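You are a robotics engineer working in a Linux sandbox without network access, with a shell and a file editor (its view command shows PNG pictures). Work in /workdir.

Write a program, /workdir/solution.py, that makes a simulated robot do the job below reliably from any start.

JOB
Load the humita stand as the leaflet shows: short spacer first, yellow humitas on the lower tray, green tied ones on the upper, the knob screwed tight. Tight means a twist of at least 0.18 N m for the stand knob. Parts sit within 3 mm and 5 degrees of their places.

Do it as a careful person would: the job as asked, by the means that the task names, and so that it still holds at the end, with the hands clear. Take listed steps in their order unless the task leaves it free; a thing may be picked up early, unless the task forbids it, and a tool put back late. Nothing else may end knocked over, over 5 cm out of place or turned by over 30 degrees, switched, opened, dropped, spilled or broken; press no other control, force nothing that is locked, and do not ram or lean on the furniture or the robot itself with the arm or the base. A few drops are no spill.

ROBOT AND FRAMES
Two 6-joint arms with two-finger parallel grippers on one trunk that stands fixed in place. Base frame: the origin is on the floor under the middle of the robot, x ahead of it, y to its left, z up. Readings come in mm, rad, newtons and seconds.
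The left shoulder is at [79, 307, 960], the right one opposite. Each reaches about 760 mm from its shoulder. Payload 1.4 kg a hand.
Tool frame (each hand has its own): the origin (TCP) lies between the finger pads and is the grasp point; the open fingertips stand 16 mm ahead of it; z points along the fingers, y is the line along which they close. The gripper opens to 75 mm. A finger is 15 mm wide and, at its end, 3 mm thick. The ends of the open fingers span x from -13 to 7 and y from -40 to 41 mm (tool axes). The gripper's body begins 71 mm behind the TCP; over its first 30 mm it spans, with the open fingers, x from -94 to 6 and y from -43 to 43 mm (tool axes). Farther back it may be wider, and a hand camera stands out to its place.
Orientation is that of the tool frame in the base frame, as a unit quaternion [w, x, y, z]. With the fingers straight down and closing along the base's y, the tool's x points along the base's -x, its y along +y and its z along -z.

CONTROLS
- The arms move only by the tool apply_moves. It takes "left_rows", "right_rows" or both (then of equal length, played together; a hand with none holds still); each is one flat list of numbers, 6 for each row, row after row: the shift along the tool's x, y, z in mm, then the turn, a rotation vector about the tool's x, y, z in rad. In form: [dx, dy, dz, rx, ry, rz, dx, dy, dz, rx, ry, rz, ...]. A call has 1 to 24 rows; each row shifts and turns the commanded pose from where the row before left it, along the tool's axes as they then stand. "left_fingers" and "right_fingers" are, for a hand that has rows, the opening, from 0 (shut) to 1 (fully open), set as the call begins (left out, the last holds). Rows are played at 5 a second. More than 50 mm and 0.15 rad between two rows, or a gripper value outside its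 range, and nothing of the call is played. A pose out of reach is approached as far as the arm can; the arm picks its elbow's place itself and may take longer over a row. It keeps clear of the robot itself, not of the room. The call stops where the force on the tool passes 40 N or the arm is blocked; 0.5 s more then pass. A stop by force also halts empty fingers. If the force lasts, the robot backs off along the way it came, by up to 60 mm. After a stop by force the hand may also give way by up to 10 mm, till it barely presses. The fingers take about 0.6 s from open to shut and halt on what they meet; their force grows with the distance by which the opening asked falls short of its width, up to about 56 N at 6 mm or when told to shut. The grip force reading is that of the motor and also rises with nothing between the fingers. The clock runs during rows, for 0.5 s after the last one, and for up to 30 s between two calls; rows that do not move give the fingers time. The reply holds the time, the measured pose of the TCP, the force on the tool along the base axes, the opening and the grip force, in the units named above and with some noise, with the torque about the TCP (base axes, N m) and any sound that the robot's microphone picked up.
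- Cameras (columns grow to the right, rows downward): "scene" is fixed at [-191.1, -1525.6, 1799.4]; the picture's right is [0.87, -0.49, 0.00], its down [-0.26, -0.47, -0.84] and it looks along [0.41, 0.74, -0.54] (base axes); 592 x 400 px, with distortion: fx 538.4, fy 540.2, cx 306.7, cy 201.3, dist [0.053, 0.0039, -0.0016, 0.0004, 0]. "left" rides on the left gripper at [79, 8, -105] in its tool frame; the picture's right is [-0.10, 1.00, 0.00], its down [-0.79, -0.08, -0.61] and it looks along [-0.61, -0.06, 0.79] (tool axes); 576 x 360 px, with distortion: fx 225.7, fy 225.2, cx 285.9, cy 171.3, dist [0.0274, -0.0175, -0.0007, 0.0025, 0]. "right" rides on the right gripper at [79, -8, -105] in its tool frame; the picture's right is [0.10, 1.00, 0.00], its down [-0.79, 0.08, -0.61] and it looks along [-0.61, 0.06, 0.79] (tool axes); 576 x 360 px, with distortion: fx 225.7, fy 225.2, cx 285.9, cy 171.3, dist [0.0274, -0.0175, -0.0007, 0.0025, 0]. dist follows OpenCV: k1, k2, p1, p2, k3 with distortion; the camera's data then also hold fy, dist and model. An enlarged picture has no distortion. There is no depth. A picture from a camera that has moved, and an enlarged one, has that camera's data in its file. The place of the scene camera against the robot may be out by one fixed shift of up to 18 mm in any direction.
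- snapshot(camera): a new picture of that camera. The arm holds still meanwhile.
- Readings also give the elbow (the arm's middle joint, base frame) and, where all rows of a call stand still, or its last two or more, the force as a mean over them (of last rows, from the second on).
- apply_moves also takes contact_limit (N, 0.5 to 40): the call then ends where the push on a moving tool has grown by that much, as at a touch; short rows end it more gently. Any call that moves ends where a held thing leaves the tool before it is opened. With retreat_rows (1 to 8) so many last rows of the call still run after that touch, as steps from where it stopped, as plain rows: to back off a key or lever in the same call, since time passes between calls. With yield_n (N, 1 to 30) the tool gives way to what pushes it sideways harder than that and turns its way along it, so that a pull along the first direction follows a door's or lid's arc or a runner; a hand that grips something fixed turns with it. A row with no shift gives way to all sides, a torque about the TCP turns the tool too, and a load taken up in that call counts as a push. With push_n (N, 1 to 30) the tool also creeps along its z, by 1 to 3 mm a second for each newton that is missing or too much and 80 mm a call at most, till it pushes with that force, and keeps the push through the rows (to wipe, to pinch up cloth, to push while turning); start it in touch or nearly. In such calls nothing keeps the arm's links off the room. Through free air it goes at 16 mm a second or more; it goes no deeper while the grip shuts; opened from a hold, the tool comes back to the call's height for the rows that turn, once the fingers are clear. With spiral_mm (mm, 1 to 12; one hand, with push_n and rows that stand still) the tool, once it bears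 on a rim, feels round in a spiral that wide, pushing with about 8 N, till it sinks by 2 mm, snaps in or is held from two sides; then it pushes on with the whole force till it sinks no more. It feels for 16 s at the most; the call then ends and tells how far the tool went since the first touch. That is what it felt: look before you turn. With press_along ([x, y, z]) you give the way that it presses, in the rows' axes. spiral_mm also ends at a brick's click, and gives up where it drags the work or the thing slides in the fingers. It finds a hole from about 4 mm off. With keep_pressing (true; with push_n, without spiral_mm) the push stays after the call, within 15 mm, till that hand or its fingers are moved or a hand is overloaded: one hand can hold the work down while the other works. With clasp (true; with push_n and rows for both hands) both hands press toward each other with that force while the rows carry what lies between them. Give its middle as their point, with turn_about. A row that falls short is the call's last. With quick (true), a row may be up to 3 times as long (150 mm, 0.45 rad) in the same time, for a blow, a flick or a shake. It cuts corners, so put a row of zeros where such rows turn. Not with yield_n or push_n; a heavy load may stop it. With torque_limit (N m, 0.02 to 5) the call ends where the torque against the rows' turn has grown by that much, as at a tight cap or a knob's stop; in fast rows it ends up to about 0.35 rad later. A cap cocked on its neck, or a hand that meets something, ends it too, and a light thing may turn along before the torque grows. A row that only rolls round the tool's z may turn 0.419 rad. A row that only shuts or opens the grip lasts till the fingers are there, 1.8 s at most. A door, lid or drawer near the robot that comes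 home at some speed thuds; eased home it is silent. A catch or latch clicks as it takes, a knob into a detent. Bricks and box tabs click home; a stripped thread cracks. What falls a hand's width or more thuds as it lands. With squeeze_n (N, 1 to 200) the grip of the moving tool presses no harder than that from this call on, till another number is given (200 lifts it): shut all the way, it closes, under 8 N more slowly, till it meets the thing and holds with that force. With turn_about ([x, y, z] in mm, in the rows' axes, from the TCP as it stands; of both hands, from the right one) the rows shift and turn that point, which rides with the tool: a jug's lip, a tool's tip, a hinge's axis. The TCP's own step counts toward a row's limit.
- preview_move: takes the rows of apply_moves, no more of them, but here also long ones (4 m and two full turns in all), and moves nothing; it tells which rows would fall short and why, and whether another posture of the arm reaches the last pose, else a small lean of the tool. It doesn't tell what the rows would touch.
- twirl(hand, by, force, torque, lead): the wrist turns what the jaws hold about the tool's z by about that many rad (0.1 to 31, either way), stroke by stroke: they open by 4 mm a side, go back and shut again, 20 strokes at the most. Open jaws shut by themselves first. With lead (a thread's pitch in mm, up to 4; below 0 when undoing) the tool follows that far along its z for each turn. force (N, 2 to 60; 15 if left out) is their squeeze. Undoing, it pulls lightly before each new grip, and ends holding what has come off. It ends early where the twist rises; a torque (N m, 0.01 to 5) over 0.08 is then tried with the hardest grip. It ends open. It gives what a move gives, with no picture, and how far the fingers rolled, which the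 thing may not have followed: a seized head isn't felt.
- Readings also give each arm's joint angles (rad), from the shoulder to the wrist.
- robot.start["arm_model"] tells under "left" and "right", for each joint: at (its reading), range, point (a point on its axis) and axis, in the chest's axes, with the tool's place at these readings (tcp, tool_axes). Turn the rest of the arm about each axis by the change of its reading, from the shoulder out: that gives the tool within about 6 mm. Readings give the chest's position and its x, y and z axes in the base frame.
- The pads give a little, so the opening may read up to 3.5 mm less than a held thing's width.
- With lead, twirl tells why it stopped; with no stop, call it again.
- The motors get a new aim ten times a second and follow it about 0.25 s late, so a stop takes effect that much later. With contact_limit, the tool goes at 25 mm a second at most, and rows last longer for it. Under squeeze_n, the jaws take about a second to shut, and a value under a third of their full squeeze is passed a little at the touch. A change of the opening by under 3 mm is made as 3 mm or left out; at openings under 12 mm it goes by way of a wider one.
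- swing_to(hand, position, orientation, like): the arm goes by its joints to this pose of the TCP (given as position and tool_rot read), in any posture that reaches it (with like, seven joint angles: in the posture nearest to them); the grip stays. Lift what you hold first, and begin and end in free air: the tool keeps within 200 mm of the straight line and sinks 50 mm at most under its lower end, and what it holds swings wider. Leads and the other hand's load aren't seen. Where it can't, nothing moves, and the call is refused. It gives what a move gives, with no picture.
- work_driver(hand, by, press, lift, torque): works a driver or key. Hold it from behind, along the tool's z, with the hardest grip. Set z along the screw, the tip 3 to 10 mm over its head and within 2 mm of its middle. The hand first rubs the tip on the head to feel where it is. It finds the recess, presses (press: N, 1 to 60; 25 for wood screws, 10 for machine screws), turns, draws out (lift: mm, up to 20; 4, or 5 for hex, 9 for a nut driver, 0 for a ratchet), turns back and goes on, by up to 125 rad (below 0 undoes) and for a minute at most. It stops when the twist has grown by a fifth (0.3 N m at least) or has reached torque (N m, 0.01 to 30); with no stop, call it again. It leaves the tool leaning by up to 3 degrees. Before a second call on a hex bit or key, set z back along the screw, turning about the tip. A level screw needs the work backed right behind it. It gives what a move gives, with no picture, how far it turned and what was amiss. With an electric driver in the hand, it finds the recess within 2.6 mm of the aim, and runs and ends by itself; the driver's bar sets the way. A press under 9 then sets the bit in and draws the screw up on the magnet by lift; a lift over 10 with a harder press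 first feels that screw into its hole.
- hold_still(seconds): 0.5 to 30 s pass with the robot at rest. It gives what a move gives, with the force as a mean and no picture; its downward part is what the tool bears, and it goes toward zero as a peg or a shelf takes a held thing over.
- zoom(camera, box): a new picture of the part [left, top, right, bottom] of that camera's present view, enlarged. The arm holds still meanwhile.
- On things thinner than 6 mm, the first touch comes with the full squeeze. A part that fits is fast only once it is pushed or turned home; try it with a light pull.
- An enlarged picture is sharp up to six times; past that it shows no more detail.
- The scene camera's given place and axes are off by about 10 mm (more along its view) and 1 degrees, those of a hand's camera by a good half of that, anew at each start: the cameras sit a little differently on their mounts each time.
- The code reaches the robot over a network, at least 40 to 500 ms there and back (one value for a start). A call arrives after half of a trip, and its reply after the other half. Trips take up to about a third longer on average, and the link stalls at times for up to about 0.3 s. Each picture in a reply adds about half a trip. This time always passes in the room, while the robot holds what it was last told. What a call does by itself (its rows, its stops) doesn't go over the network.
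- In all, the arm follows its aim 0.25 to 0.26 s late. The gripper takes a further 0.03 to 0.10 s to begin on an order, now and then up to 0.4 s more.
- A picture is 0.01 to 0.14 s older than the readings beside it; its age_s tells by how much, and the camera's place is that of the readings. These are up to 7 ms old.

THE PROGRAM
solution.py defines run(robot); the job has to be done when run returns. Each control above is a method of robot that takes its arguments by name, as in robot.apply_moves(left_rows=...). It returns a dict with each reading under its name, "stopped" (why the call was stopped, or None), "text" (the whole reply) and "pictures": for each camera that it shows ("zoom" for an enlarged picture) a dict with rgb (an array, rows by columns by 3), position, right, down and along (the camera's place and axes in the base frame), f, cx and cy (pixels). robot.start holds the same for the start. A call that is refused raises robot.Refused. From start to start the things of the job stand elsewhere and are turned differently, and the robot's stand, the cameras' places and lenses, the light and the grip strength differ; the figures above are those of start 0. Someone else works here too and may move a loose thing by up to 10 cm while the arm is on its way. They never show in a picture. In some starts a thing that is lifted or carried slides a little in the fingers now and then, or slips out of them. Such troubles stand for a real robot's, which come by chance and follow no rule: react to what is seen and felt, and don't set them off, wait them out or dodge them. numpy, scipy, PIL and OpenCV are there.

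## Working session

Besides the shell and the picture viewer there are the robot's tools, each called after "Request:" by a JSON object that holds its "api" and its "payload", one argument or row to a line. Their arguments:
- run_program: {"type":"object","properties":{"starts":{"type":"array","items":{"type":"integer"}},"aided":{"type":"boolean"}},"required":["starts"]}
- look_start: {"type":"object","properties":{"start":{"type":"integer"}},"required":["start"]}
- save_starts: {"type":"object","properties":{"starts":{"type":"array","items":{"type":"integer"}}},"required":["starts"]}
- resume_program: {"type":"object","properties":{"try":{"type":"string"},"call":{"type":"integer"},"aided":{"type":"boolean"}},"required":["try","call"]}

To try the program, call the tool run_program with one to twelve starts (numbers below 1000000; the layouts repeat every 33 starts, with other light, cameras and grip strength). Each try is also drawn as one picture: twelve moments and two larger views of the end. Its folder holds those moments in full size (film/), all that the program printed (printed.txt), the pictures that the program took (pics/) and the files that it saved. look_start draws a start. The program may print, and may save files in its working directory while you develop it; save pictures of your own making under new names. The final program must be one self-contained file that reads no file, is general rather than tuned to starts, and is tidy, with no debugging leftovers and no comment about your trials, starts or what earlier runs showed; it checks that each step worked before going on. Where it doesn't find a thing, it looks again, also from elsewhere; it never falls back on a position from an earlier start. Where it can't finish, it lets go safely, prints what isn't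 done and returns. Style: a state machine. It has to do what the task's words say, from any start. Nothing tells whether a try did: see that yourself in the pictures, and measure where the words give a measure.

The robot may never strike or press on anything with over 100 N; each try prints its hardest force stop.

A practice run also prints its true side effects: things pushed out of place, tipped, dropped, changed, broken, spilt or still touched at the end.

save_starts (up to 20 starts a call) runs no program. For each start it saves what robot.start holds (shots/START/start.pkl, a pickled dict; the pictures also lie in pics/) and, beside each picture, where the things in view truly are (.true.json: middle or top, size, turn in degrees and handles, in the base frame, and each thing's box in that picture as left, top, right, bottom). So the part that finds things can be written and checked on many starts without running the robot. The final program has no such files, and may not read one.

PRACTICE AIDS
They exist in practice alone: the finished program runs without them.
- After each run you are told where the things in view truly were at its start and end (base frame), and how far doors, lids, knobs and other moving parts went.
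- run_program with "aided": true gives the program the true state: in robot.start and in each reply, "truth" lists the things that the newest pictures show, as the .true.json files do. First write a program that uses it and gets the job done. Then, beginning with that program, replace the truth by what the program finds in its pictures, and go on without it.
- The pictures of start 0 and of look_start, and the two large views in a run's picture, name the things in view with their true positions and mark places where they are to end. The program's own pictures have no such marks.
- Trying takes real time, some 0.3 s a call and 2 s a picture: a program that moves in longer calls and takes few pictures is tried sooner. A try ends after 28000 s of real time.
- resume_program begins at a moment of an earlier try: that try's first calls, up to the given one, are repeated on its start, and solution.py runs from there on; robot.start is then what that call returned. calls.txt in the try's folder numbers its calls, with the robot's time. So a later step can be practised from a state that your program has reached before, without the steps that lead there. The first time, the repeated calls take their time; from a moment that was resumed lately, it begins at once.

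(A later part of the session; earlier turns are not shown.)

```bash
cd /workdir; cat src/p3* src/p4*
```

```text
# ---------------------------------------------------------------- pictures

HAND_PICTURE = (576, 360)


class View:
    """One undistorted picture, with the arm's state when it was taken."""

    def __init__(self, picture, arm=None):
        self.rgb = np.asarray(picture['rgb'])
        self.f, self.centre = picture['f'], np.array([picture['cx'], picture['cy']])
        self.size = np.array(self.rgb.shape[1::-1])
        self.arm, self.layers = arm, {}
        self.given = shift(*picture['position'])
        U, _, V = np.linalg.svd(np.array([picture['right'], picture['down'], picture['along']]).T)
        self.given[:3, :3] = U @ V
        if arm:
            self.q = inverse(arm.side, self.given @ inv(CAMERA_MOUNT[arm.side]))
            self.play = np.clip(arm.play + (self.q - arm.q) / 0.004, -1, 1)
            self.width = arm.width
        self.update()

    def update(self):
        """Take over the arm's newest calibration."""
        if self.arm:
            self.tool = self.arm.cal.tool(self.q, self.play)
            self.camera = self.tool @ self.arm.cal.mount
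        else:
            self.camera = self.given
        self.eye = self.camera[:3, 3]

    def depth(self, points):
        return (np.asarray(points, float) - self.eye) @ self.camera[:3, 2]

    def project(self, points):
        p = (np.asarray(points, float) - self.eye) @ self.camera[:3, :3]
        return self.centre + self.f * p[..., :2] / np.maximum(p[..., 2:], 1.0)

    def sharpness(self, points):
        """Pixels a millimetre on level ground at these points."""
        far = norm(points - self.eye, axis=-1)
        return self.f / far * np.sqrt(np.abs(self.eye[2] - points[..., 2]) / far)

    def flatten(self, image, plane, xs, ys, fill=0):
        """The image as it lies on the z = 0 plane of a pose; rows are ys, columns xs."""
        X, Y = np.meshgrid(xs, ys)
        uv = self.project(apply(plane, np.stack([X, Y, 0 * X], -1))).astype('f4')
        return cv2.remap(image, uv[..., 0], uv[..., 1], cv2.INTER_LINEAR, borderValue=fill)


def photograph(arm, points=None):
    """A picture from the hand's camera, enlarged round the given points."""
    size = np.array(HAND_PICTURE)
    centre, half = size / 2, size / 2
    if points is not None:
        lens = arm.robot.start['pictures'][arm.side]
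        p = apply(inv(arm.tool @ arm.cal.mount), points)
        uv = np.clip(lens['f'] * p[:, :2] / np.maximum(p[:, 2:], 1) + (lens['cx'], lens['cy']), 0, size)
        half = size / 2 * np.clip((np.ptp(uv, axis=0) / size).max(), 1 / 6, 1)
        centre = np.clip((uv.min(0) + uv.max(0)) / 2, half, size - half)
    box = np.round(np.r_[centre - half, centre + half]).astype(int)
    return View(arm.robot.zoom(camera=arm.side, box=box.tolist())['pictures']['zoom'], arm)


# ---------------------------------------------------------------- the trays' holes as a marker

TABLE = 740.0
TRAY_FLOOR = 3.3
HOLES = np.vstack([ring(12.0 * k, TRAY_FLOOR, n) for k, n in enumerate((12, 16, 24, 28, 36, 40, 48, 56), 2)])
HOLE_RADIUS = norm(HOLES[:, :2], axis=1)


def dark_spots(view, plane):
    """Centres of small dark spots on a plane, and a map of the nearness to one (1 mm a cell)."""
    cell, blur = 0.5, 3.0
    axis = np.arange(-175, 175, cell)
    grey = view.flatten(view.rgb.astype('f4').mean(2), plane, axis, axis)
    smooth = cv2.GaussianBlur(np.log(grey + 8), (0, 0), blur)
    xx, yy, xy = (cv2.Sobel(smooth, cv2.CV_32F, *order) / 4 for order in ((2, 0), (0, 2), (1, 1)))
    pit = ((xx + yy) / 2 - np.hypot((xx - yy) / 2, xy)) * blur ** 2
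    peaks = (pit == cv2.dilate(pit, np.ones((9, 9)))) & (pit > 0.05)
    peaks[[0, -1]] = peaks[:, [0, -1]] = False
    y, x = np.nonzero(peaks)

    def between(a, b, c):
        return np.clip(0.5 * (a - c) / (a - 2 * b + c - 1e-9), -1, 1)

    spots = np.c_[axis[x] + cell * between(pit[y, x - 1], pit[y, x], pit[y, x + 1]),
                  axis[y] + cell * between(pit[y - 1, x], pit[y, x], pit[y + 1, x])]
    away = cv2.distanceTransform((~peaks).astype('u1'), cv2.DIST_L2, 5) * cell
    return spots, np.exp(-(away[::2, ::2] / 2.2) ** 2)


def match_holes(spots, nearness, span, scales):
    """Pair the spots with the pattern of holes: (holes found, their spots, the homography)."""
    middle, guesses = len(nearness) // 2, []
    inner = HOLES[HOLE_RADIUS < (61 if len(scales) > 1 else 97), :2]
    for scale, yaw in zip(*grid(scales, deg(np.arange(-45, 45, 3 if len(scales) > 1 else 1.5)))):
        A = scale * spin(2, yaw)[:2, :2]
        votes = sum(nearness[y - span:y + span, x - span:x + span]
                    for x, y in np.round(inner @ A.T).astype(int) + middle)
        y, x = np.unravel_index(votes.argmax(), votes.shape)
        guesses.append((votes.max(), np.block([[A, np.array([[x - span], [y - span]])], [0, 0, 1]])))
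    tree, best = cKDTree(spots), (np.zeros(0, int), None, None)
    for _, H in sorted(guesses, key=lambda g: -g[0])[:20]:
        for reach, tolerance in ((49, 4), (61, 3), (73, 3), (85, 2.5), (97, 2), (109, 1.5), (109, 1)):
            holes = HOLES[HOLE_RADIUS < reach, :2]
            away, index = tree.query(cv2.perspectiveTransform(holes[None], H)[0])
            found = np.nonzero(away < tolerance)[0]
            if len(found) < 14:
                continue
            if reach < 70:
                H[:2] = np.linalg.lstsq(np.c_[holes[found], np.ones(len(found))], spots[index[found]], rcond=None)[0].T
            else:
                better = cv2.findHomography(holes[found], spots[index[found]])[0]
                H = H if better is None else better
        if len(found) > len(best[0]):
            best = (found, spots[index[found]], H)
    return best


def find_tray(view, guess, span=12, least=45):
    """A tray's pose from its holes, and how many were seen; its yaw is the one nearest the guess."""
    plane = guess @ shift(z=TRAY_FLOOR)
    spots, nearness = dark_spots(view, plane)
    if len(spots) < least:
        return None, 0
    found, seen, H = match_holes(spots, nearness, span, (0.93, 1, 1.07) if span > 20 else (1,))
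    if len(found) < max(least, 0.4 * (norm(spots, axis=1) < 110).sum()):
        return None, 0
    rays = apply(inv(view.camera) @ plane, np.c_[seen, np.zeros(len(seen))])
    start = guess @ upright(H[0, 2], H[1, 2], 0, np.arctan2(H[1, 0] - H[0, 1], H[0, 0] + H[1, 1]))

    def misses(x):
        p = apply(inv(view.camera) @ start @ pose(x[:3], x[3:] / 100), HOLES[found])
        return (p[:, :2] - rays[:, :2] / rays[:, 2:] * p[:, 2:]).ravel()

    fit = least_squares(misses, np.zeros(6), loss='soft_l1', f_scale=0.1)
    if np.median(np.abs(fit.fun)) > 0.22:
        return None, 0
    return start @ pose(fit.x[:3], fit.x[3:] / 100), len(found)


class Calibrator:
    """Fits both arms' calibrations, and the poses of trays at rest, to the sightings of those trays."""

    def __init__(self, arms):
        self.arms = arms
        self.markers = []       # [pose, whether it lies flat on the table]
        self.sightings = []     # (view, marker's index, its pose in the camera's frame, holes seen)

    def add_marker(self, T, on_table):
        self.markers.append([upright(*T[:2, 3], TABLE, yaw_of(T)) if on_table else T, on_table])
        return len(self.markers) - 1

    def add(self, view, marker, T, count):
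        self.sightings.append((view, marker, inv(view.camera) @ T, count))

    def solve(self):
        """Returns the misses of the sightings, in units of what is usual."""
        size, groups = len(Calibration.SPREAD), []
        for arm in self.arms:
            own = [s for s in self.sightings if s[0].arm is arm]
            if own:
                q, seen = np.array([s[0].q for s in own]), np.array([s[2] for s in own])
                doubt = np.sqrt(1 + (norm(seen[:, :3, 3], axis=1) / 400) ** 4 + 40 / np.array([s[3] for s in own]))
                groups.append((arm, q, np.array([s[0].play for s in own]), arm.cal.torque(q),
                               [s[1] for s in own], seen, doubt))
        free = np.array([(1, 1, 0, 0, 0, 1) if flat else (1,) * 6 for _, flat in self.markers])

        def markers(x):
            moves = x[size * len(groups):].reshape(-1, 6) * free
            return np.array([T @ pose(m[:3], m[3:] / 200) for (T, _), m in zip(self.markers, moves)])

        def misses(x):
            back, parts = inv(markers(x)), []
            for k, (arm, q, play, torque, index, seen, doubt) in enumerate(groups):
                cal = Calibration(arm.side, x[k * size:(k + 1) * size])
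                D = back[index] @ cal.tool(q, play, torque) @ cal.mount @ seen
                turn = np.c_[D[:, 2, 1] - D[:, 1, 2], D[:, 0, 2] - D[:, 2, 0], D[:, 1, 0] - D[:, 0, 1]] / 2
                parts.append(np.c_[D[:, :3, 3] / 0.35, turn / 0.0012] / doubt[:, None])
            return np.vstack(parts)

        def cost(x):
            return np.r_[(misses(x) * trust[:, None]).ravel(), x[:size * len(groups)], x[size * len(groups):] * 1e-3]

        x = np.concatenate([g[0].cal.x for g in groups] + [np.zeros(free.size)])
        trust = np.ones(len(self.sightings))
        for _ in range(3):
            r = cost(x)
            J = np.array([cost(x + 1e-4 * e) - r for e in np.eye(len(x))]).T / 1e-4
            x = x - np.linalg.lstsq(J, r, rcond=None)[0]
            trust = 1 / np.sqrt(1 + (misses(x) ** 2).mean(1) / 6)
        left = misses(x)
        for marker, T in zip(self.markers, markers(x)):
            marker[0] = T
        for k, group in enumerate(groups):
            group[0].cal = Calibration(group[0].side, x[k * size:(k + 1) * size])
        return left


# ---------------------------------------------------------------- things, and the room they take

ROD_TOP = 146.0
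HUMITAS = ('yellow humita', 'green humita')
SPACERS = ('short spacer', 'long spacer')
SMALL = HUMITAS + SPACERS + ('knob',)
# Upright prisms with rounded corners: half length, half width, radius, height.
SHAPES = {'foot': [(0, 0, 70, 10), (0, 0, 7.5, ROD_TOP)], 'tray': [(0, 0, 119, 11), (0, 0, 14, 30)],
          'short spacer': [(0, 0, 12, 22)], 'long spacer': [(0, 0, 12, 36)], 'knob': [(0, 0, 18, 33)],
          'yellow humita': [(35, 12, 10, 25)], 'green humita': [(35, 12, 10, 25)], 'board': [(160, 52.5, 0, 6)]}
TABLE_PRISM = (0, 0, 0, 5000, 5000, 0, TABLE)
TRUNK_PRISM = (-20, 0, 0, 40, 60, 60, 900)


class Thing:
    """A loose thing; its pose has the origin in the middle of its underside."""

    def __init__(self, kind, T):
        self.kind, self.pose = kind, T
        self.height = SHAPES[kind][-1][3]
        self.grasp = None       # the tool's pose in the thing's frame, while it is held
        self.fitted = False     # whether it has its place on the stand

    @property
    def xy(self):
        return self.pose[:2, 3]

    def prisms(self, T=None):
        """Rows of x, y, yaw, half length, half width, radius, top."""
        T = self.pose if T is None else T
        return [(T[0, 3], T[1, 3], yaw_of(T), a, b, r, T[2, 3] + h) for a, b, r, h in SHAPES[self.kind]]

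    def rim(self, z=0.0, grow=0.0):
        """Points round its footprint, in its own frame."""
        a, b, r, _ = SHAPES[self.kind][0]
        points = ring(r + grow + 1e-3, z, 12 if r < 30 else 36) @ spin(2, 0.01)[:3, :3]
        points[:, :2] += np.sign(points[:, :2]) * (a, b)
        return np.vstack([points, (points + np.roll(points, 1, 0)) / 2]) if a else points

    def underside(self):
        """Spheres (x, y, z, radius) that stand for it while it is carried."""
        rim = self.rim()
        scales = np.arange(1, 0, -20 / norm(rim[0]))
        points = np.vstack([rim * s for s in scales])
        return np.c_[points, np.zeros(len(points))]


def side_gaps(points, prisms):
    """Level distance of each point (last but one axis) from each prism (last axis); negative inside."""
    p = np.asarray(prisms, 'f4').reshape(-1, 7)
    points = np.asarray(points, 'f4')
    dx, dy = points[..., 0, None] - p[:, 0], points[..., 1, None] - p[:, 1]
    c, s = np.cos(p[:, 2]), np.sin(p[:, 2])
    u, v = np.abs(dx * c + dy * s) - p[:, 3], np.abs(dy * c - dx * s) - p[:, 4]
    return np.hypot(np.maximum(u, 0), np.maximum(v, 0)) + np.minimum(np.maximum(u, v), 0) - p[:, 5]


def gaps(spheres, prisms):
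    """Least gap between a set of spheres and each prism."""
    side = side_gaps(spheres, prisms)
    above = spheres[..., 2, None].astype('f4') - np.asarray(prisms, 'f4').reshape(-1, 7)[:, 6]
    apart = np.where((side > 0) & (above > 0), np.hypot(side, above), np.maximum(side, above))
    return (apart - spheres[..., 3, None].astype('f4')).min(-2)


def carry(T, spheres):
    centres = apply(T, spheres[:, :3])
    return np.concatenate([centres, np.broadcast_to(spheres[:, 3:], centres.shape[:-1] + (1,))], -1)


# A finger's cross-sections: z, its edge at -x, its thickness.
FINGER = np.array([(16, -13, 3), (8, -17, 5), (0, -23, 7), (-10, -31, 10), (-20, -40, 13), (-35, -55, 17),
                   (-50, -70, 21), (-62, -94, 23)], float)


def finger_points(opening, side):
    return np.array([(x, side * (opening / 2 + y), z) for z, back, thick in FINGER
                     for x, y in ((7, 0), (7, thick), ((7 + back) / 2, thick), (back, thick / 2), (back, 0))])


def hand_spheres(side, opening):
    fingers = np.vstack([finger_points(opening, 1), finger_points(opening, -1)])
    body = [(x, y, -78, 15) for x in (-82, -57, -32, -7) for y in (-30, -10, 10, 30)]
    motor = [(-44, 0, z, 30) for z in (-110, -140)]
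    camera = [(x, 4 * SIGN[side], -122, 9) for x in (5, 25, 45, 62)] + [(90, 8 * SIGN[side], -121, 19)]
    return np.vstack([np.c_[fingers, np.zeros(len(fingers))], body, motor, camera])


def arm_spheres(side, T, opening):
    """Spheres that cover hand, wrist and forearm at these tool poses."""
    frames = chain(side, inverse(side, T))
    return np.concatenate([carry(T, hand_spheres(side, opening)),
                           carry(frames[4], np.array([(-55, 0, 0, 36), (0, 0, 0, 36), (55, 0, 0, 36)], float)),
                           carry(frames[2], np.array([(0, 0, z, 42) for z in (100, 150, 200, FORE)]))], -2)


class World:
    """What is known of the table: its things and how far back it is free."""

    def __init__(self, things=(), back=520.0, corners=None):
        self.things, self.back, self.corners = list(things), back, corners

    def changed(self, without=(), plus=()):
        """A world to plan in, with some things taken away and others added."""
        return World([t for t in self.things if t not in without] + list(plus), self.back, self.corners)

    def inside_table(self, points):
        """How far points lie inside the table top's edges."""
        along = np.roll(self.corners, -1, 0) - self.corners
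        inward = along[:, ::-1] * (1, -1) / norm(along, axis=1, keepdims=True)
        inward *= np.sign(((self.corners.mean(0) - self.corners) * inward).sum(1, keepdims=True))
        return (points[..., :2] @ inward.T - (self.corners * inward).sum(1)).min(-1)

    def support(self, kind, T):
        """Height at which a thing rests here, and whether it lies aslant on a board's edge."""
        boards = [b.prisms()[0] for b in self.of('board')]
        if kind == 'board' or not boards:
            return TABLE, False
        rim = Thing(kind, T).rim(grow=-4)
        share = (side_gaps(apply(T, np.vstack([rim, 0.6 * rim, 0.3 * rim])), boards).min(-1) < 0).mean()
        if kind not in HUMITAS:
            return TABLE + 6 * (share > 0.5), False
        return TABLE + min(6, 40 * share, 2.5 + 6 * share), 0 < share < 0.7

    def of(self, *kinds):
        return [t for t in self.things if t.kind in kinds]

    def loose(self, *kinds):
        return [t for t in self.of(*kinds) if not t.fitted]

    def on_stand(self):
        return [t for t in self.things if t.fitted or t.kind == 'foot']

    def prisms(self, without=()):
        room = [TABLE_PRISM, TRUNK_PRISM, (self.back + 525, 0, 0, 500, 2000, 0, TABLE + 70),
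                (self.back + 560, 0, 0, 500, 2000, 0, 1500)]
        return room + [p for t in self.things if t not in without for p in t.prisms()]

    def clearance(self, arm, T, opening, without=(), held=None):
        """Least gap between the arm, with what it holds, and everything else."""
        spheres = arm_spheres(arm.side, T, opening)
        if held:
            spheres = np.concatenate([spheres, carry(T @ inv(held.grasp), held.underside())], -2)
        return gaps(spheres, self.prisms(tuple(without) + (held,))).min(-1)

    def raised(self, arm, T, z):
        """T at another height, drawn toward the shoulder as far as the arm needs."""
        inward = (shoulder(arm.side) - T[:3, 3]) * (1, 1, 0)
        poses = shift(*(np.arange(0, 260, 6.0) * inward[:, None] / norm(inward))) @ shift(z=z - T[2, 3]) @ T
        elbow = arm.cal.joints(poses)[:, 2]
        return poses[np.argmax(elbow > min(Q_MIN[2] + 0.1, max(arm.cal.joints(T)[2], Q_MIN[2]) - 0.02))]

    def route(self, arm, T, margin=16.0):
        """Joint waypoints to T: up, across and down, as low as is safe."""
        start, width = arm.tool, max(arm.width, arm.opening)
        ends = self.clearance(arm, np.array([start, T]), width, held=arm.held)
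        across = np.r_[np.zeros(4), np.ones(24), np.zeros(5)][:, None]
        for z in np.arange(min(start[2, 3], T[2, 3]), 1120, 15):
            a, b = self.raised(arm, start, max(z, start[2, 3])), self.raised(arm, T, max(z, T[2, 3]))
            q = arm.cal.joints(np.array([start + (a - start) * k / 5 for k in range(1, 6)]
                                        + [b + (T - b) * k / 5 for k in range(6)]))
            path = np.clip(np.vstack([q[:4], np.linspace(q[4], q[5], 24), q[6:]]), Q_MIN - 0.02, Q_MAX + 0.02)
            poses = arm.cal.tool(path)
            way = norm(poses[:, None, :3, 3] - [start[:3, 3], T[:3, 3]], axis=2)
            need = np.minimum(margin, (ends - 1.5 + 0.5 * way * across).min(1))
            if (self.clearance(arm, poses, width, held=arm.held) > need).all():
                return path
        raise Trouble('no free way for the %s arm' % arm.side)

    def in_sight(self, eye, points, without=()):
        """Share of the points to which no thing bars the view from each eye."""
        steps = np.linspace(0.03, 0.9, 40)[:, None, None]
        rays = points + steps * (eye[..., None, None, :] - points)
        prisms = np.array([p for t in self.things if t not in without for p in t.prisms()] + [TRUNK_PRISM])
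        return 1 - ((side_gaps(rays, prisms) < 2) & (rays[..., 2:] < prisms[:, 6])).any((-1, -3)).mean(-1)

    def viewpoint(self, arm, target, distance, steep, turn=0.0, without=(), spread=15.0):
        """Tool pose from which the camera sees a point above the fingers, and the cost of that compromise.

        Best is the given distance and elevation, from the side of the shoulder turned by turn."""
        bearing = np.arctan2(*(target - shoulder(arm.side))[1::-1])
        far, rise, side, ahead = grid(distance * np.array([0.8, 1, 1.25, 1.6]), deg(np.arange(20, 81, 10)),
                                      deg(np.arange(-75, 76, 15)), deg([11, 18, 25]))
        turned = pointing(bearing + side, np.pi / 2 - rise - ahead)
        eye = target - far[:, None] * np.c_[np.cos(rise) * np.cos(bearing + side),
                                            np.cos(rise) * np.sin(bearing + side), -np.sin(rise)]
        poses = shift(*(eye - apply(turned, [arm.cal.mount[:3, 3]])[:, 0]).T) @ turned
        q = arm.cal.joints(poses)
        cost = (np.abs(np.log(far / distance)) * 2 + np.abs(rise - steep) * 2 + np.abs(side - turn) * 1.5
                + np.abs(ahead - deg(18)) + norm(q - arm.q, axis=1) * 0.15 + 100 * (joint_room(q) < 0.05))
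        best = np.argsort(cost)[:120]
        cost = (cost[best] + 100 * (self.clearance(arm, poses[best], 75, held=arm.held) < 20)
                + 4 * (1 - self.in_sight(eye[best], target + ring(spread, 0, 6), without)))
        return poses[best[cost.argmin()]], cost.min()
```

```bash
cd /workdir; cat src/p5*
```

```text
# ---------------------------------------------------------------- colours and outlines

def ramp(x, zero, one):
    return np.clip((x - zero) / (one - zero), 0, 1)


def log_colours(rgb):
    """Red and blue against green, and the green itself, as logarithms."""
    red, green, blue = np.moveaxis(np.log(cv2.GaussianBlur(rgb.astype('f4'), (0, 0), 0.7) + 4), -1, 0)
    return np.dstack([red - green, blue - green, green])


def table_colour(views):
    """Log colours of the table's teal top, which all other colours are measured against."""
    c = np.vstack([log_colours(v.rgb)[::3, ::3].reshape(-1, 3) for v in views])
    tealness = c[:, 1] - c[:, 0]
    return np.median(c[(tealness > 0.7 * np.percentile(tealness, 90)) & (c[:, 2] > 3.6)], 0)


def hand_mask(view):
    """Where the picture shows the hand itself."""
    body = np.c_[tuple(grid((-94, 8), (-47, 47), (-92, -58)))]
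    mask = np.zeros(view.rgb.shape[:2], 'u1')
    for points in (finger_points(view.width, 1), finger_points(view.width, -1), body):
        cv2.fillConvexPoly(mask, cv2.convexHull(view.project(apply(view.tool, points)).astype('i4')), 1)
    return cv2.distanceTransform(1 - mask, cv2.DIST_L2, 3) < 0.024 * view.f


def layer(view, name):
    """How much each pixel looks like one material, 0 to 1; not a number where the hand is in the way."""
    if not view.layers:
        red, blue, light = np.moveaxis(log_colours(view.rgb) - view.arm.table_colour, -1, 0)
        hue = red + 0.3 * blue
        yellow = ramp(blue, -0.27, -0.43) * ramp(hue, 0.17, 0.26) * ramp(hue, 0.44, 0.37)
        green = ramp(blue, -0.17, -0.35) * ramp(hue, 0.27, 0.19)
        string = ramp(blue, -0.17, -0.28) * ramp(hue, 0.38, 0.32) * ramp(blue, -0.46, -0.38)
        wood = ramp(blue, -0.2, -0.32) * ramp(hue, 0.37, 0.44)
        plain = ramp(red + 0.5 * np.maximum(0, -0.8 - light), 0.12, 0.28)
        dark = plain * ramp(light, -0.3, -0.65) * ramp(blue, -0.35, -0.2)
        steel = plain * (1 - dark) * (1 - np.maximum(np.maximum(yellow, green), 0.6 * wood))
        layers = {'yellow humita': yellow, 'green humita': np.maximum(green, string), 'wood': wood,
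                  'bare': (1 - plain) * ramp(blue, -0.3, -0.14), 'steel': steel, 'dark': dark,
                  'black': (dark + plain * ramp(blue, -0.3, -0.15)) / 2}
        layers['covered'] = 1 - layers['bare']
        hand = hand_mask(view)
        view.layers = {key: np.where(hand, np.nan, image).astype('f4') for key, image in layers.items()}
    return view.layers[name]


def sample(view, image, points):
    uv = view.project(points).astype('f4')
    return cv2.remap(image, uv[..., 0], uv[..., 1], cv2.INTER_LINEAR, borderValue=(np.nan,) * 3)


def outline(view, cloud, count=70):
    """Points along the silhouette of a convex cloud, with outward normals across the line of sight."""
    uv = view.project(cloud)
    first = cv2.convexHull(uv.astype('f4'), returnPoints=False)[:, 0]
    second = np.roll(first, -1)
    length = norm(uv[second] - uv[first], axis=1)
    ends = np.cumsum(length)
    marks = (np.arange(count) + 0.5) / count * ends[-1]
    k = np.searchsorted(ends, marks)
    edge = cloud[second[k]] - cloud[first[k]]
    points = cloud[second[k]] - edge * ((ends[k] - marks) / length[k])[:, None]
    normals = np.cross(edge, points - view.eye)
    normals *= np.sign(((points - cloud.mean(0)) * normals).sum(1, keepdims=True))
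    return points, normals / (norm(normals, axis=1, keepdims=True) + 1e-9)


def find_edges(view, image, points, normals, reach):
    """Along each normal: where the image falls most steeply, and by how much (not a number if unseen)."""
    half = max(0.5, 1.3 * view.depth(points).mean() / view.f, reach / 8)
    along = np.arange(-reach - half, reach + half * 1.01, half / 3)
    profile = sample(view, image, points[:, None] + along[:, None] * normals[:, None])
    fall, along = profile[:, :-6] - profile[:, 6:], along[3:-3]
    seen = np.isfinite(fall[:, np.abs(along) < min(reach, 2.5) + half / 3]).all(1)
    seen &= ~(profile > 0.7).all(1)
    fall = np.nan_to_num(fall)
    best = (fall * np.exp(-0.5 * (along / reach) ** 2)).argmax(1)
    share = np.maximum(fall, 0) ** 2 * (np.abs(along - along[best, None]) < 1.4 * half) + 1e-9
    return (share * along).sum(1) / share.sum(1), np.where(seen, fall[np.arange(len(best)), best], np.nan)


def fit_outline(views, parts, T, spread, reach=6.0, slack=0.35):
    """Move a model till its outlines lie on the pictures' edges.

    parts: (cloud in the model's frame, layer, +1 if that layer lies inside the outline, else -1).
    spread: how far the pose may be off, along and about the model's axes.
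    Returns the pose, the share of the visible outline that an edge bears out, and the visible share."""
    start, x, spread = T, np.zeros(6), np.array(spread, float)
    for reach in np.maximum(reach * np.array([1, 0.8, 0.5, 0.3, 0.2, 0.2]), 3 * slack):
        rows, offsets, falls, doubts = [], [], [], []
        for view, (cloud, name, sign) in itertools.product(views, parts):
            points, normals = outline(view, apply(T, cloud))
            offset, fall = find_edges(view, layer(view, name), points, sign * normals, reach)
            local = normals @ T[:3, :3] * sign
            rows.append(np.c_[local, np.cross(apply(inv(T), points), local)])
            offsets.append(offset)
            falls.append(fall)
            doubts.append(np.hypot(slack, 0.002 * view.depth(points)))
        A, b, fall, doubt = (np.concatenate(v) for v in (rows, offsets, falls, doubts))
        strength, step = ramp(np.nan_to_num(fall), 0.12, 0.4), np.zeros(6)
        for width in reach * np.array([1, 0.6, 0.4, 0.3]):
            w = strength / (1 + ((b - A @ step) / np.maximum(width, 1.5 * doubt)) ** 2) ** 2 / doubt ** 2 / 6
            step = np.linalg.solve(A.T @ (A * w[:, None]) + np.diag(spread ** -2), A.T @ (w * b) - x / spread ** 2)
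        x += step
        T = start @ pose(x[:3], x[3:])
    seen = np.isfinite(fall)
    good = (strength > 0.3) & (np.abs(b - A @ step) < 2.5 * doubt)
    return T, good.sum() / max(seen.sum(), 1), seen.mean()


def slab(*levels):
    """Cloud of rounded rectangles, each given by half length, half width, corner radius and height."""
    a = deg(np.arange(0, 91, 22.5))
    return np.array([(sx * (l - r + r * np.cos(t)), sy * (w - r + r * np.sin(t)), z)
                     for l, w, r, z in levels for sx in (1, -1) for sy in (1, -1) for t in a])


# What each kind of thing shows to a camera.
HUMITA_SHAPE = slab((40, 13.5, 8, 0), (45, 20, 6.5, 3), (45, 22.3, 8, 9), (42, 21, 11.5, 17), (35.5, 17.8, 17, 22),
                    (16, 4, 4, 25))
OUTLINES = {'foot': [(ring(69.8, 9.5, 96), 'covered', 1)],
            'tray': [(ring(118, 8, 96), 'covered', 1)],
            'board': [(slab((160, 52.5, 1, 0), (160, 52.5, 1, 6)), 'wood', 1)],
            'knob': [(np.vstack([ring(17.6, 17), ring(17.6, 30), ring(15, 33)]), 'black', 1),
                     (np.vstack([ring(10.7, 0), ring(10.7, 17)]), 'black', 1)],
            'short spacer': [(ring(12.2, 22), 'steel', 1), (ring(7.6, 22), 'steel', -1)],
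            'long spacer': [(ring(12.2, 36), 'steel', 1), (ring(7.6, 36), 'steel', -1)],
            'yellow humita': [(HUMITA_SHAPE, 'yellow humita', 1)],
            'green humita': [(HUMITA_SHAPE, 'green humita', 1)]}
# Seen from above at a height: bands of distance from the footprint's edge, their layer and their weight.
LOOKS = {'foot': (9, [(-70, -4, 'covered', 1), (5, 18, 'covered', -1), (-70, -4, 'wood', -0.3)]),
         'tray': (5, [(-119, -6, 'steel', 1), (6, 24, 'steel', -0.5), (6, 24, 'covered', -0.5)]),
         'board': (6, [(-14, -2, 'wood', 1.4), (3, 14, 'wood', -1.4)]),
         'knob': (26, [(-18, -3, 'dark', 1), (8, 16, 'dark', -1)]),
         'short spacer': (22, [(-4, 0, 'steel', 1.3), (-12, -6, 'steel', -0.5), (3, 10, 'steel', -0.9)]),
         'long spacer': (36, [(-4, 0, 'steel', 1.3), (-12, -6, 'steel', -0.5), (3, 10, 'steel', -0.9)]),
         'yellow humita': (15, [(-22, -3, 'yellow humita', 1), (5, 12, 'yellow humita', -0.8)]),
         'green humita': (15, [(-22, -3, 'green humita', 1), (5, 12, 'green humita', -0.8)])}


class TopView:
    """Several pictures merged into maps of a part of the table."""

    def __init__(self, views, low, high, cell=2.0):
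        self.views, self.cell, self.maps, self.fits = views, cell, {}, {}
        self.xs, self.ys = np.arange(low[0], high[0], cell), np.arange(low[1], high[1], cell)
        self.points = np.stack(np.meshgrid(self.xs, self.ys), -1).astype('f4')

    def map(self, name, height):
        if (name, height) not in self.maps:
            points = np.dstack([self.points, np.full(self.points.shape[:2], TABLE + height, 'f4')])
            total, weights = 0, 1e-4
            for view in self.views:
                values = sample(view, layer(view, name), points)
                weight = np.isfinite(values) * view.sharpness(points) ** 2
                total, weights = total + np.nan_to_num(values) * weight, weights + weight
            self.maps[name, height] = (total / weights).astype('f4')
        return self.maps[name, height]

    def likeness(self, kind):
        """For each cell: how much it looks like the middle of such a thing, and at which yaw."""
        if kind not in self.fits:
            (a, b, r, _), (height, bands) = SHAPES[kind][0], LOOKS[kind]
            cells = int((np.hypot(a, b) + r + 24) / self.cell)
            offsets = np.stack(np.meshgrid(*[np.arange(-cells, cells + 1) * self.cell] * 2), -1)
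            yaws = deg(np.arange(70, 111, 2) if kind == 'board' else np.arange(0, 180, 10) if a else [0])
            scores = []
            for yaw in yaws:
                away = side_gaps(offsets, (0, 0, yaw, a, b, r, 0))[..., 0]
                kernels = {}
                for inner, outer, name, weight in bands:
                    band = (away >= inner) & (away <= outer)
                    kernels[name] = kernels.get(name, 0) + weight * band / band.sum()
                scores.append(sum(cv2.filter2D(self.map(name, height), -1, kernel, borderType=cv2.BORDER_CONSTANT)
                                  for name, kernel in kernels.items()))
            self.fits[kind] = np.max(scores, 0), yaws[np.argmax(scores, 0)]
        return self.fits[kind]

    def candidates(self, kind, allowed, count):
        """Likely places of such a thing, the best first: (x, y, yaw, likeness)."""
        score, yaw = self.likeness(kind)
        score, places = score * allowed, []
        while len(places) < count and score.max() > 0.2:
            at = np.unravel_index(score.argmax(), score.shape)
            places.append((*self.points[at], yaw[at], score[at]))
            score = score * (side_gaps(self.points, places[-1][:3] + SHAPES[kind][0])[..., 0] > 6)
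        return places

    def table_outline(self):
        """Corners of the table top, as far as it is seen."""
        bare = cv2.morphologyEx((self.map('bare', 0) > 0.8).astype('u1'), cv2.MORPH_OPEN, np.ones((7, 7)))
        _, labels, stats, _ = cv2.connectedComponentsWithStats(bare)
        largest = 1 + stats[1:, cv2.CC_STAT_AREA].argmax()
        return cv2.approxPolyDP(cv2.convexHull(self.points[labels == largest]), 5, True)[:, 0].astype(float)


def best_views(views, thing, count):
    """The pictures that show a thing most sharply."""
    points = apply(thing.pose, thing.rim(min(thing.height, 25)))[None]
    merits = [np.isfinite(sample(v, layer(v, 'bare'), points)).mean() ** 3 * v.sharpness(points).mean()
              for v in views]
    return [views[k] for k in np.argsort(merits)[::-1][:count] if merits[k] > 0.25 * max(merits)]


def measure(world, views, kind, x, y, yaw, reach=7.0):
    """Pose of a thing that rests on the table or a board near a place, and how well the pictures bear it out."""
    T = upright(x, y, TABLE, yaw)
    for reach in (reach, 3.0):
        z, tipped = world.support(kind, T)
        T = upright(*T[:2, 3], z, yaw_of(T))
        spread = [10, 10, 1.2 if tipped else 0.5, 0.15 if tipped else 0.01, 0.06 if tipped else 0.01,
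                  0.3 if SHAPES[kind][0][0] else 1e-4]
        T, borne_out, visible = fit_outline(views, OUTLINES[kind], T, spread, reach)
    return T, borne_out * min(1, visible / 0.3)


def find_things(world, top, kind, count):
    """Up to count things of one kind that the world doesn't hold yet, each with its merit."""
    solid = [p for t in world.things if t.kind != 'board' for p in t.prisms()[:1]] + [TRUNK_PRISM]
    allowed = (side_gaps(top.points, solid).min(-1) > 8) & (world.inside_table(top.points) > 0)
    found = []
    for x, y, yaw, likeness in top.candidates(kind, allowed, count + 3) if count else ():
        views = best_views(top.views, Thing(kind, upright(x, y, TABLE, yaw)), 4)
        if views:
            T, borne_out = measure(world, views, kind, x, y, yaw)
            if borne_out > 0.45 and all(norm(T[:2, 3] - t.xy) > 20 for t, _ in found):
                found.append((Thing(kind, T), borne_out + likeness))
    return sorted(found, key=lambda f: -f[1])[:count]



# ---------------------------------------------------------------- the top of the rod

ROD_SQUARE = 128.0


def rod_edges(eye, lowest):
    """Edges of the rod above a height that show from an eye in the foot's frame, as pairs of ends."""
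    bearing = np.arctan2(eye[1], eye[0])
    edges = [apply(spin(2, bearing), [(0, y, 131), (0, y, 144)]) for y in (-4, 4)]
    tip, collar = ring(3, ROD_TOP, 16), apply(spin(2, bearing - np.pi / 2), ring(4, 144, 16)[1:8])
    edges += list(zip(tip, np.roll(tip, 1, 0))) + list(zip(collar, collar[1:]))
    for face in spin(2, np.arange(4) * np.pi / 2):
        x, y, z = apply(inv(face), eye)
        lines = [[(5, 5, ROD_SQUARE), (5, 5, lowest)]] if max(x, y) > 5 else []
        if 2 * x + z - ROD_SQUARE > 0.2 * norm([x, y]):
            lines += [[(5, -5, ROD_SQUARE), (5, 5, ROD_SQUARE)], [(4, -4, 130), (4, 4, 130)]]
        if max(x, y) > 5:
            lines += [[(5, 5, ROD_SQUARE), (4, 4, 130)]]
        edges += [apply(face, line) for line in lines]
    return np.array(edges)


def find_rod(views, T, lowest, yaws, reach=3.0):
    """The foot's pose from the rod's top, trying the given changes of yaw, and how clearly the edges showed."""
    cell, half, middle = 0.125, 34.0, apply(T, (0, 0, 134))
    axis, span = np.arange(-half, half, cell), int(reach / cell)
    scores, planes = [], []
    for view in views:
        plane = shift(*middle - view.eye) @ view.camera
        image = view.flatten(np.log(view.rgb.astype('f4') + 10), plane, axis, axis, (np.nan,) * 3)
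        dx, dy = (cv2.Sobel(cv2.GaussianBlur(image, (0, 0), 1.4), cv2.CV_32F, *order) for order in ((1, 0), (0, 1)))
        maps = []
        for a in np.arange(12) * np.pi / 12:
            across = norm(dy * np.cos(a) - dx * np.sin(a), axis=2) - norm(dx * np.cos(a) + dy * np.sin(a), axis=2)
            maps.append(np.nan_to_num(across / (np.abs(across) + 0.3)))
        votes = np.zeros((len(yaws), 2 * span + 1, 2 * span + 1), 'f4')
        for k, yaw in enumerate(yaws):
            F = T @ spin(2, yaw)
            ends = (view.project(apply(F, rod_edges(apply(inv(F), view.eye), lowest))) - view.project(middle))
            for a, b in ends * view.depth(middle) / view.f:
                count = int(norm(b - a) / 0.6) + 1
                edge = maps[int(round(np.arctan2(*(b - a)[::-1]) / np.pi * 12)) % 12]
                for x, y in np.round((a + np.outer(np.arange(count) + 0.5, b - a) / count + half) / cell).astype(int):
                    votes[k] += (edge[y - span:y + span + 1, x - span:x + span + 1] - 0.1) * norm(b - a) / count
        scores.append(votes)
        planes.append(plane)
    total = sum(votes.max((1, 2)) for votes in scores)
    best = total.argmax()
    rows, offsets = [UP / 0.4, (0.1, 0, 0), (0, 0.1, 0)], [0, 0, 0]
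    for votes, plane, view in zip(scores, planes, views):
        y, x = np.unravel_index(votes[best].argmax(), votes[best].shape)
        ray = (middle - view.eye) / view.depth(middle)
        for k, offset in enumerate(((x - span) * cell, (y - span) * cell)):
            rows.append((plane[:3, k] - plane[:3, 2] * (ray @ plane[:3, k])) / 0.3)
            offsets.append(offset / 0.3)
    near = np.maximum(total - 0.9 * total[best], 0) * (np.abs(wrap(yaws - yaws[best], np.pi / 2)) < deg(8)) + 1e-9
    yaw = yaws[best] + np.average(wrap(yaws - yaws[best], np.pi / 2), weights=near)
    move = np.linalg.lstsq(np.array(rows), offsets, rcond=None)[0]
    return shift(*move) @ T @ spin(2, yaw), total[best] / len(views)
```

```bash
cd /workdir; cat src/p6*
```

```text
# ---------------------------------------------------------------- planning

PINCH = np.array([-1.0, 0.0, 9.0])      # the middle of the fingertips' pads
# Width between the fingers, height of their lowest corner, squeeze, weight, preferred tilt.
Grip = collections.namedtuple('Grip', 'width corner squeeze weight tilt')
GRIPS = {'foot': Grip(10, 96, 60, 9.5, 40), 'tray': Grip(27, 9, 60, 2.5, 42),
         'short spacer': Grip(24, 5, 30, 0.4, 42), 'long spacer': Grip(24, 13, 30, 0.6, 25),
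         'knob': Grip(35, 15, 30, 0.3, 25),
         'yellow humita': Grip(44, 7.5, 4.5, 0.8, 10), 'green humita': Grip(44, 7.5, 4.5, 0.8, 10)}
# The leaflet's order, with the height at which each part sits on the stand.
STEPS = [('short spacer', 10.0), ('tray', 32.0), ('yellow humita', 32.0 + TRAY_FLOOR), ('long spacer', 62.0),
         ('tray', 98.0), ('green humita', 98.0 + TRAY_FLOOR), ('knob', ROD_SQUARE)]
POCKETS = spin(2, np.arange(4) * np.pi / 2) @ upright(74.5, 0, TRAY_FLOOR, np.pi / 2)
NEVER = 1000.0
Transfer = collections.namedtuple('Transfer', 'cost arm thing grasp target')


def level(T):
    return upright(T[0, 3], T[1, 3], T[2, 3], yaw_of(T))


def turns(kind):
    """The turns about the vertical that leave such a thing looking the same."""
    count = 2 if kind in HUMITAS else 4 if kind in ('foot', 'tray') else 24
    return spin(2, np.arange(count) * 2 * np.pi / count)


def lean(grasp):
    """How far the fingers lean from the vertical of the thing that they hold."""
    return np.arctan2(-grasp[..., 2, 0], -grasp[..., 2, 2])


def lane(a, b, radius):
    """The prism that a disc sweeps on its way between two places."""
    return (*(a + b) / 2, np.arctan2(*(b - a)[::-1]), norm(b - a) / 2, 0, radius, 0)


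def over_rod(seat):
    """The pose at which a part that is to sit here waits above the rod's tip."""
    return shift(z=TABLE + ROD_TOP + 7 - seat[..., 2, 3]) @ seat


def release_pose(kind, seat, grasp):
    """How far a part can be lowered on the rod before the rod's tip nears the hand's body."""
    tilt = lean(grasp)
    free = (64 - 5 * np.abs(np.sin(tilt))) / np.maximum(np.cos(tilt), 0.1)
    pinch = grasp[..., 2, :3] @ PINCH + grasp[..., 2, 3]
    return shift(z=np.maximum(0, TABLE + ROD_TOP - free - pinch - seat[..., 2, 3])) @ seat


def reach_cost(arm, T):
    """How awkward tool poses are for an arm."""
    q = arm.cal.joints(T)
    room = np.delete(np.minimum(q - Q_MIN, Q_MAX - q), 2, -1).min(-1)
    elbow = q[..., 2]
    return (np.maximum(0, 1.0 - elbow) ** 2 * 4 + np.maximum(0, Q_MIN[2] + 0.05 - elbow) * 25
            + np.maximum(0, 0.2 - room) ** 2 * 15 + 0.15 * q[..., 4] ** 2 + 0.05 * q[..., 5] ** 2
            + NEVER * ((room < 0.02) | (elbow < 0.38) | (elbow > Q_MAX[2] - 0.1)))


def crowding_cost(world, arm, T, opening):
    """How near the arm comes to other things, at these tool poses and on its way down to them."""
    spheres = arm_spheres(arm.side, T, opening)
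    flat = [TABLE_PRISM] + [t.prisms()[0] for t in world.of('board', 'tray', 'foot')]
    tall = [p for p in world.prisms() if p not in flat]
    fingers = 10 * len(FINGER)
    tips, rest = gaps(spheres[..., :fingers, :], flat).min(-1), gaps(spheres[..., fingers:, :], flat).min(-1)
    others = np.minimum(gaps(spheres, tall).min(-1), rest)
    return np.maximum(0, 14 - others) ** 2 / 60 + NEVER * ((others < 3) | (tips < 0.5))


def openings(kind):
    """Openings for taking a thing: the usual one and a close one."""
    return GRIPS[kind].width + 20, GRIPS[kind].width + 9


def grasps(world, arm, thing):
    """The grasps by which an arm can take a thing from where it is, with their costs."""
    grip, frame = GRIPS[thing.kind], level(thing.pose)
    count = 2 if thing.kind in HUMITAS else 24
    azimuth, tilt, extra = grid(np.arange(count) * 2 * np.pi / count,
                                deg(np.arange(-10, 71 if thing.kind == 'foot' else 61, 5)), [0, 3.5])
    height = grip.corner + extra + 7 * np.cos(tilt) + np.where(tilt > 0, 8, -12) * np.sin(tilt)
    options = shift(z=height) @ pointing(azimuth, tilt) @ shift(*-PINCH)
    cost = reach_cost(arm, frame @ options) + ((tilt - deg(grip.tilt)) / deg(35)) ** 2 * 0.5 + 0.15 * extra
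    if thing.kind == 'foot':
        cost += 0.8 * np.abs(wrap(azimuth, np.pi / 2))
    options, cost = options[cost < NEVER], cost[cost < NEVER]
    if len(cost):
        others = world.changed([thing])
        wide, close = (crowding_cost(others, arm, frame @ options, opening) for opening in openings(thing.kind))
        cost += np.minimum(wide, close + 0.7)
    return options[cost < NEVER], cost[cost < NEVER]


def best_placing(world, arm, thing, options, cost, targets, on_rod=False):
    """The cheapest of these grasps together with one of the target poses, or None."""
    targets = (np.reshape(targets, (-1, 1, 4, 4)) @ turns(thing.kind)).reshape(-1, 4, 4)
    which, where = grid(np.arange(len(options)), np.arange(len(targets)))
    toward = (targets[where, :3, :3] @ options[which, :3, 1:2])[..., 0]
    ahead = np.cross(targets[where, :3, 3] - shoulder(arm.side), toward)[:, 2] > -150
    which, where = which[ahead], where[ahead]
    if not len(which):
        return None
    low = high = targets[where]
    if on_rod:
        low, high = release_pose(thing.kind, low, options[which]), over_rod(low)
    else:
        high = shift(z=15) @ low
    cost = cost[which] + np.maximum(reach_cost(arm, low @ options[which]), reach_cost(arm, high @ options[which]))
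    order = np.argsort(cost)[:150]
    order = order[cost[order] < NEVER]
    if not len(order):
        return None
    stack = [t for t in world.of('foot', 'tray', *SPACERS) if on_rod and norm(t.xy - targets[0, :2, 3]) < 10]
    cost = cost[order] + crowding_cost(world.changed([thing] + stack), arm,
                                       shift(z=4) @ low[order] @ options[which[order]], openings(thing.kind)[1])
    best = order[cost.argmin()]
    return Transfer(cost.min(), arm, thing, options[which[best]], targets[where[best]]) if cost.min() < NEVER else None


def cheapest(transfers):
    return min(filter(None, transfers), key=lambda t: t.cost, default=None)


def direct(world, arms, thing, targets, on_rod=False):
    """The best way to bring a thing to one of the targets in one go, or None."""
    return cheapest(best_placing(world, arm, thing, *grasps(world, arm, thing), targets, on_rod) for arm in arms)


def free_places(world, thing, keep_out):
    """Poses at which a thing could be put down, with the room round each."""
    yaws = deg(np.arange(0, 180, 15)) if thing.kind in HUMITAS else [0.0]
    x, y, yaw = grid(np.arange(200, world.back, 15.0), np.arange(-660, 661, 15.0), yaws)
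    near = np.hypot(x - 60, np.abs(y) - 300)
    keep = (near > 230) & (near < 640) & (world.inside_table(np.c_[x, y]) > 30)
    places = upright(x[keep], y[keep], TABLE, yaw[keep])
    rim = apply(places, thing.rim()[::2])
    solid = [p for t in world.things if t is not thing and t.kind != 'board' for p in t.prisms()[:1]]
    room = np.minimum(side_gaps(rim, solid + keep_out).min((1, 2)), world.inside_table(rim).min(1) + 5)
    room = np.minimum(room, side_gaps(places[:, :2, 3], solid + keep_out).min(1))
    boards = side_gaps(rim, [b.prisms()[0] for b in world.of('board')] + [TRUNK_PRISM]).min(2)
    on_board = boards.max(1) < (2 if thing.kind in HUMITAS else -5)
    places[on_board, 2, 3] += 6
    good = (room > 14) & (on_board | (boards.min(1) > 7))
    return places[good], room[good]


def set_aside(world, arms, thing, keep_out, onward):
    """The best way to put a thing down elsewhere; onward(thing) is the cost of going on from there."""
    places, room = free_places(world, thing, keep_out)
    holds = {arm: grasps(world, arm, thing) for arm in arms}
    found = []
    for first, second in itertools.product([arm for arm in arms if len(holds[arm][1])], arms):
        guess = np.maximum(0, 35 - room) / 15 + norm(places[:, :2, 3] - thing.xy, axis=1) / 500
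        for arm in (first, second):
            way = places[:, :2, 3] - shoulder(arm.side)[:2]
            askew = wrap(yaw_of(places) - np.arctan2(way[:, 1], way[:, 0]), np.pi) * (thing.kind in HUMITAS)
            guess += np.maximum(0, norm(way, axis=1) + 70 * askew ** 2 - 480) ** 2 / 6000 + 0.2 * askew ** 2
        for _ in range(6):
            if not len(guess) or guess.min() > 12:
                break
            k = guess.argmin()
            transfer = best_placing(world, first, thing, *holds[first], places[k])
            if transfer:
                cost = transfer.cost + max(0, 35 - room[k]) / 15 + norm(places[k, :2, 3] - thing.xy) / 500
                found.append(transfer._replace(cost=cost + onward(Thing(thing.kind, transfer.target))))
            guess[norm(places[:, :2, 3] - places[k, :2, 3], axis=1) < 40] = NEVER
    best = cheapest(found)
    return best if best and best.cost < NEVER else None


DETOUR = 3.0        # what one more transfer is worth


class Plan:
    """Chooses each next transfer for a stand that is to be loaded at a given spot."""

    def __init__(self, world, arms, spot):
        self.world, self.arms, self.spot = world, arms, spot

    def step(self):
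        """The index of the leaflet's step that is due; one past the last when all parts are on."""
        needed = collections.Counter()
        for k, (kind, _) in enumerate(STEPS):
            needed[kind] += 4 if kind in HUMITAS else 1
            if sum(t.fitted for t in self.world.of(kind)) < needed[kind]:
                return k
        return len(STEPS)

    def targets(self, kind):
        """The free places on the stand for the next thing of this kind."""
        trays = sorted((t for t in self.world.of('tray') if t.fitted), key=lambda t: t.pose[2, 3])
        height = [z for k, z in STEPS if k == kind][len(trays) if kind == 'tray' else 0]
        if kind not in HUMITAS:
            return np.array([self.spot @ shift(z=height)])
        tier = HUMITAS.index(kind)
        tray = level(trays[tier].pose) if tier < len(trays) else self.spot @ shift(z=height - TRAY_FLOOR)
        return np.array([T for T in tray @ POCKETS
                         if all(norm(t.xy - T[:2, 3]) > 30 for t in self.world.of(kind) if t.fitted)])

    def world_for(self, kind):
        """The world with as much of the stand as will be there when such a thing is due."""
        stand = [Thing('foot', self.spot)]
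        if kind not in ('short spacer', 'tray'):
            stand.append(Thing('tray', self.spot @ shift(z=112 if kind in ('green humita', 'knob') else 48)))
        return self.world.changed(self.world.of('foot') + [t for t in self.world.things if t.fitted], stand)

    def keep_out(self, kind):
        """Where such a thing may not lie: at the stand's spot, and on the foot's way there."""
        return [(*self.spot[:2, 3], 0, 0, 0, 85 if kind == 'short spacer' else 125, 0)] + [
            lane(foot.xy, self.spot[:2, 3], 80) for foot in self.world.loose('foot')]

    def onward(self, thing, source):
        """The cost of taking a thing from its place to the stand, when its turn has come."""
        holds = [(arm, *grasps(self.world_for(thing.kind).changed([source]), arm, thing)) for arm in self.arms]
        costs = []
        for target in self.targets(thing.kind):
            transfer = cheapest(best_placing(World(back=self.world.back), arm, thing, options, cost, target,
                                             thing.kind not in HUMITAS) for arm, options, cost in holds)
            costs.append(transfer.cost if transfer else NEVER)
        if any(len(cost) for _, _, cost in holds) and min(costs) >= NEVER:
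            return 3 * DETOUR
        return min(costs)

    def aside(self, thing, keep_out=()):
        return set_aside(self.world, self.arms, thing, self.keep_out(thing.kind) + list(keep_out),
                         lambda moved: self.onward(moved, thing))

    def in_the_way(self):
        """Things that lie where the stand will be, or that could not be taken once it is there."""
        found = []
        for thing in self.world.loose(*SMALL):
            if side_gaps(apply(thing.pose, thing.rim()), self.keep_out(thing.kind)).min() < 5:
                found.append(thing)
            else:
                alone = self.world_for(thing.kind).changed(self.world.loose(*SMALL))
                now = self.world.changed(self.world.loose(*SMALL))
                later, sooner = (min(grasps(w, arm, thing)[1].min(initial=NEVER) for arm in self.arms)
                                 for w in (alone, now))
                if later > sooner + 2 * DETOUR:
                    found.append(thing)
        return found

    def within_reach(self, thing, without=()):
        return any(len(grasps(self.world.changed(without), arm, thing)[1]) for arm in self.arms)

    def unblock(self, things):
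        """Set aside a neighbour that keeps the hand from one of these things."""
        for thing in things:
            neighbours = [t for t in self.world.loose(*SMALL) if t is not thing and norm(t.xy - thing.xy) < 260]
            if self.within_reach(thing) or not self.within_reach(thing, neighbours):
                continue
            for group in itertools.chain(*(itertools.combinations(neighbours, count) for count in (1, 2))):
                if self.within_reach(thing, group):
                    transfer = cheapest(self.aside(t, [(*thing.xy, 0, 0, 0, 200, 0)]) for t in group)
                    if transfer:
                        return transfer
        raise Trouble('no way to move the ' + things[0].kind)

    def bring(self, things, targets):
        """The next transfer that brings one of these things to a target, and whether it gets there."""
        kind = things[0].kind
        on_rod = kind not in HUMITAS
        best = cheapest(direct(self.world, self.arms, t, targets, on_rod) for t in things)
        if best and best.cost < 2 * DETOUR:
            return best, True

        def onward(thing, source):
            transfer = direct(self.world.changed([source]), self.arms, thing, targets, on_rod)
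            return transfer.cost if transfer else NEVER

        relay = cheapest(set_aside(self.world, self.arms, t, self.keep_out(kind), lambda moved: onward(moved, t))
                         for t in things)
        if best and (not relay or best.cost < relay.cost + DETOUR):
            return best, True
        return relay or self.unblock(things), False

    def placing_foot(self):
        """The next transfer toward having the foot at its spot, and whether it is that last one."""
        things = sorted(self.in_the_way(), key=lambda t: t.xy[0])
        if things:
            return next(filter(None, map(self.aside, things)), None) or self.unblock(things), False
        foot, = self.world.of('foot')
        transfer = direct(self.world, self.arms, foot, self.spot)
        return (transfer, True) if transfer else (self.unblock([foot]), False)

    def loading(self):
        """The next transfer toward the leaflet's step that is due, and whether it ends on the stand."""
        kind = STEPS[self.step()][0]
        targets = self.targets(kind)
        away = [min(norm(T[:3, 3] - shoulder(arm.side)) for arm in self.arms) for T in targets]
        return self.bring(self.world.loose(kind), targets[np.argmax(away)])


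def rehearse(world, arms, spot, limit):
    """The cost of the whole job with the stand at this spot, as far as it stays under a limit."""
    world = World([copy.copy(t) for t in world.things], world.back, world.corners)
    plan, total = Plan(world, arms, spot), 0.0
    try:
        while total < limit and plan.step() < len(STEPS):
            transfer, arrives = plan.placing_foot() if world.loose('foot') else plan.loading()
            transfer.thing.pose, transfer.thing.fitted = transfer.target, arrives
            total += transfer.cost + DETOUR
            TRACE.append((transfer, arrives))
    except Trouble as why:
        TRACE.append(str(why))
    return total if plan.step() == len(STEPS) else NEVER - plan.step()


def stand_spots(world, arms):
    """Spots for the stand, the most promising first."""
    x, y = grid(np.arange(250, world.back, 8.0), np.arange(-640, 641, 8.0))
    xy = np.c_[x, y]
    away = np.array([norm(xy - shoulder(arm.side)[:2], axis=1) for arm in arms])
    trays = np.sort(np.array([norm(xy - t.xy, axis=1) for t in world.of('tray')]), 0)
    good = (world.inside_table(xy) > 80) & (trays[0] > 205) & (trays[1] > 255) & (away.min(0) < 600)
    xy, away = xy[good], away[:, good]
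    ways = np.linspace(xy, world.of('foot')[0].xy, 12, endpoint=False)
    good = side_gaps(ways, [t.prisms()[0] for t in world.of('board', 'tray')]).min((0, 2)) > 78
    xy, away, ways = xy[good], away[:, good], ways[:, good]
    guess = (np.maximum(0, away.min(0) - 440) ** 2 + np.maximum(0, 400 - away.min(0)) ** 2) / 900
    for thing in world.of(*SMALL, 'tray'):
        far = np.array([norm(thing.xy - shoulder(arm.side)[:2]) for arm in arms])[:, None]
        limits = (580, 540) if thing.kind in HUMITAS else (700, 630)
        relayed = ((far > limits[0]) | (away > limits[1])).all(0)
        apart = side_gaps(ways, thing.prisms()[0])[..., 0]
        blocking = ((apart[0] < 130) | (apart.min(0) < 85)) & (thing.kind != 'tray')
        guess += (relayed | blocking) * DETOUR * (4 if thing.kind == 'tray' else 1.5)
    while len(guess) and guess.min() < NEVER:
        k = guess.argmin()
        bearings = np.array([np.arctan2(*(xy[k] - shoulder(arm.side)[:2])[::-1]) for arm in arms])
        share = np.exp(-np.maximum(0, away[:, k] - away[:, k].min()) / 60)
        yield upright(*xy[k], TABLE, np.angle((share * np.exp(4j * bearings)).sum()) / 4 + np.pi / 4)
        guess[norm(xy - xy[k], axis=1) < 45] = NEVER


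def choose_spot(world, arms):
    best, least = None, NEVER + 1
    for count, spot in enumerate(itertools.islice(stand_spots(world, arms), 12)):
        if count > 3 and least < NEVER / 2:
            break
        cost = rehearse(world, arms, spot, min(least, 130))
        if cost < least:
            best, least = spot, cost
    return best
```

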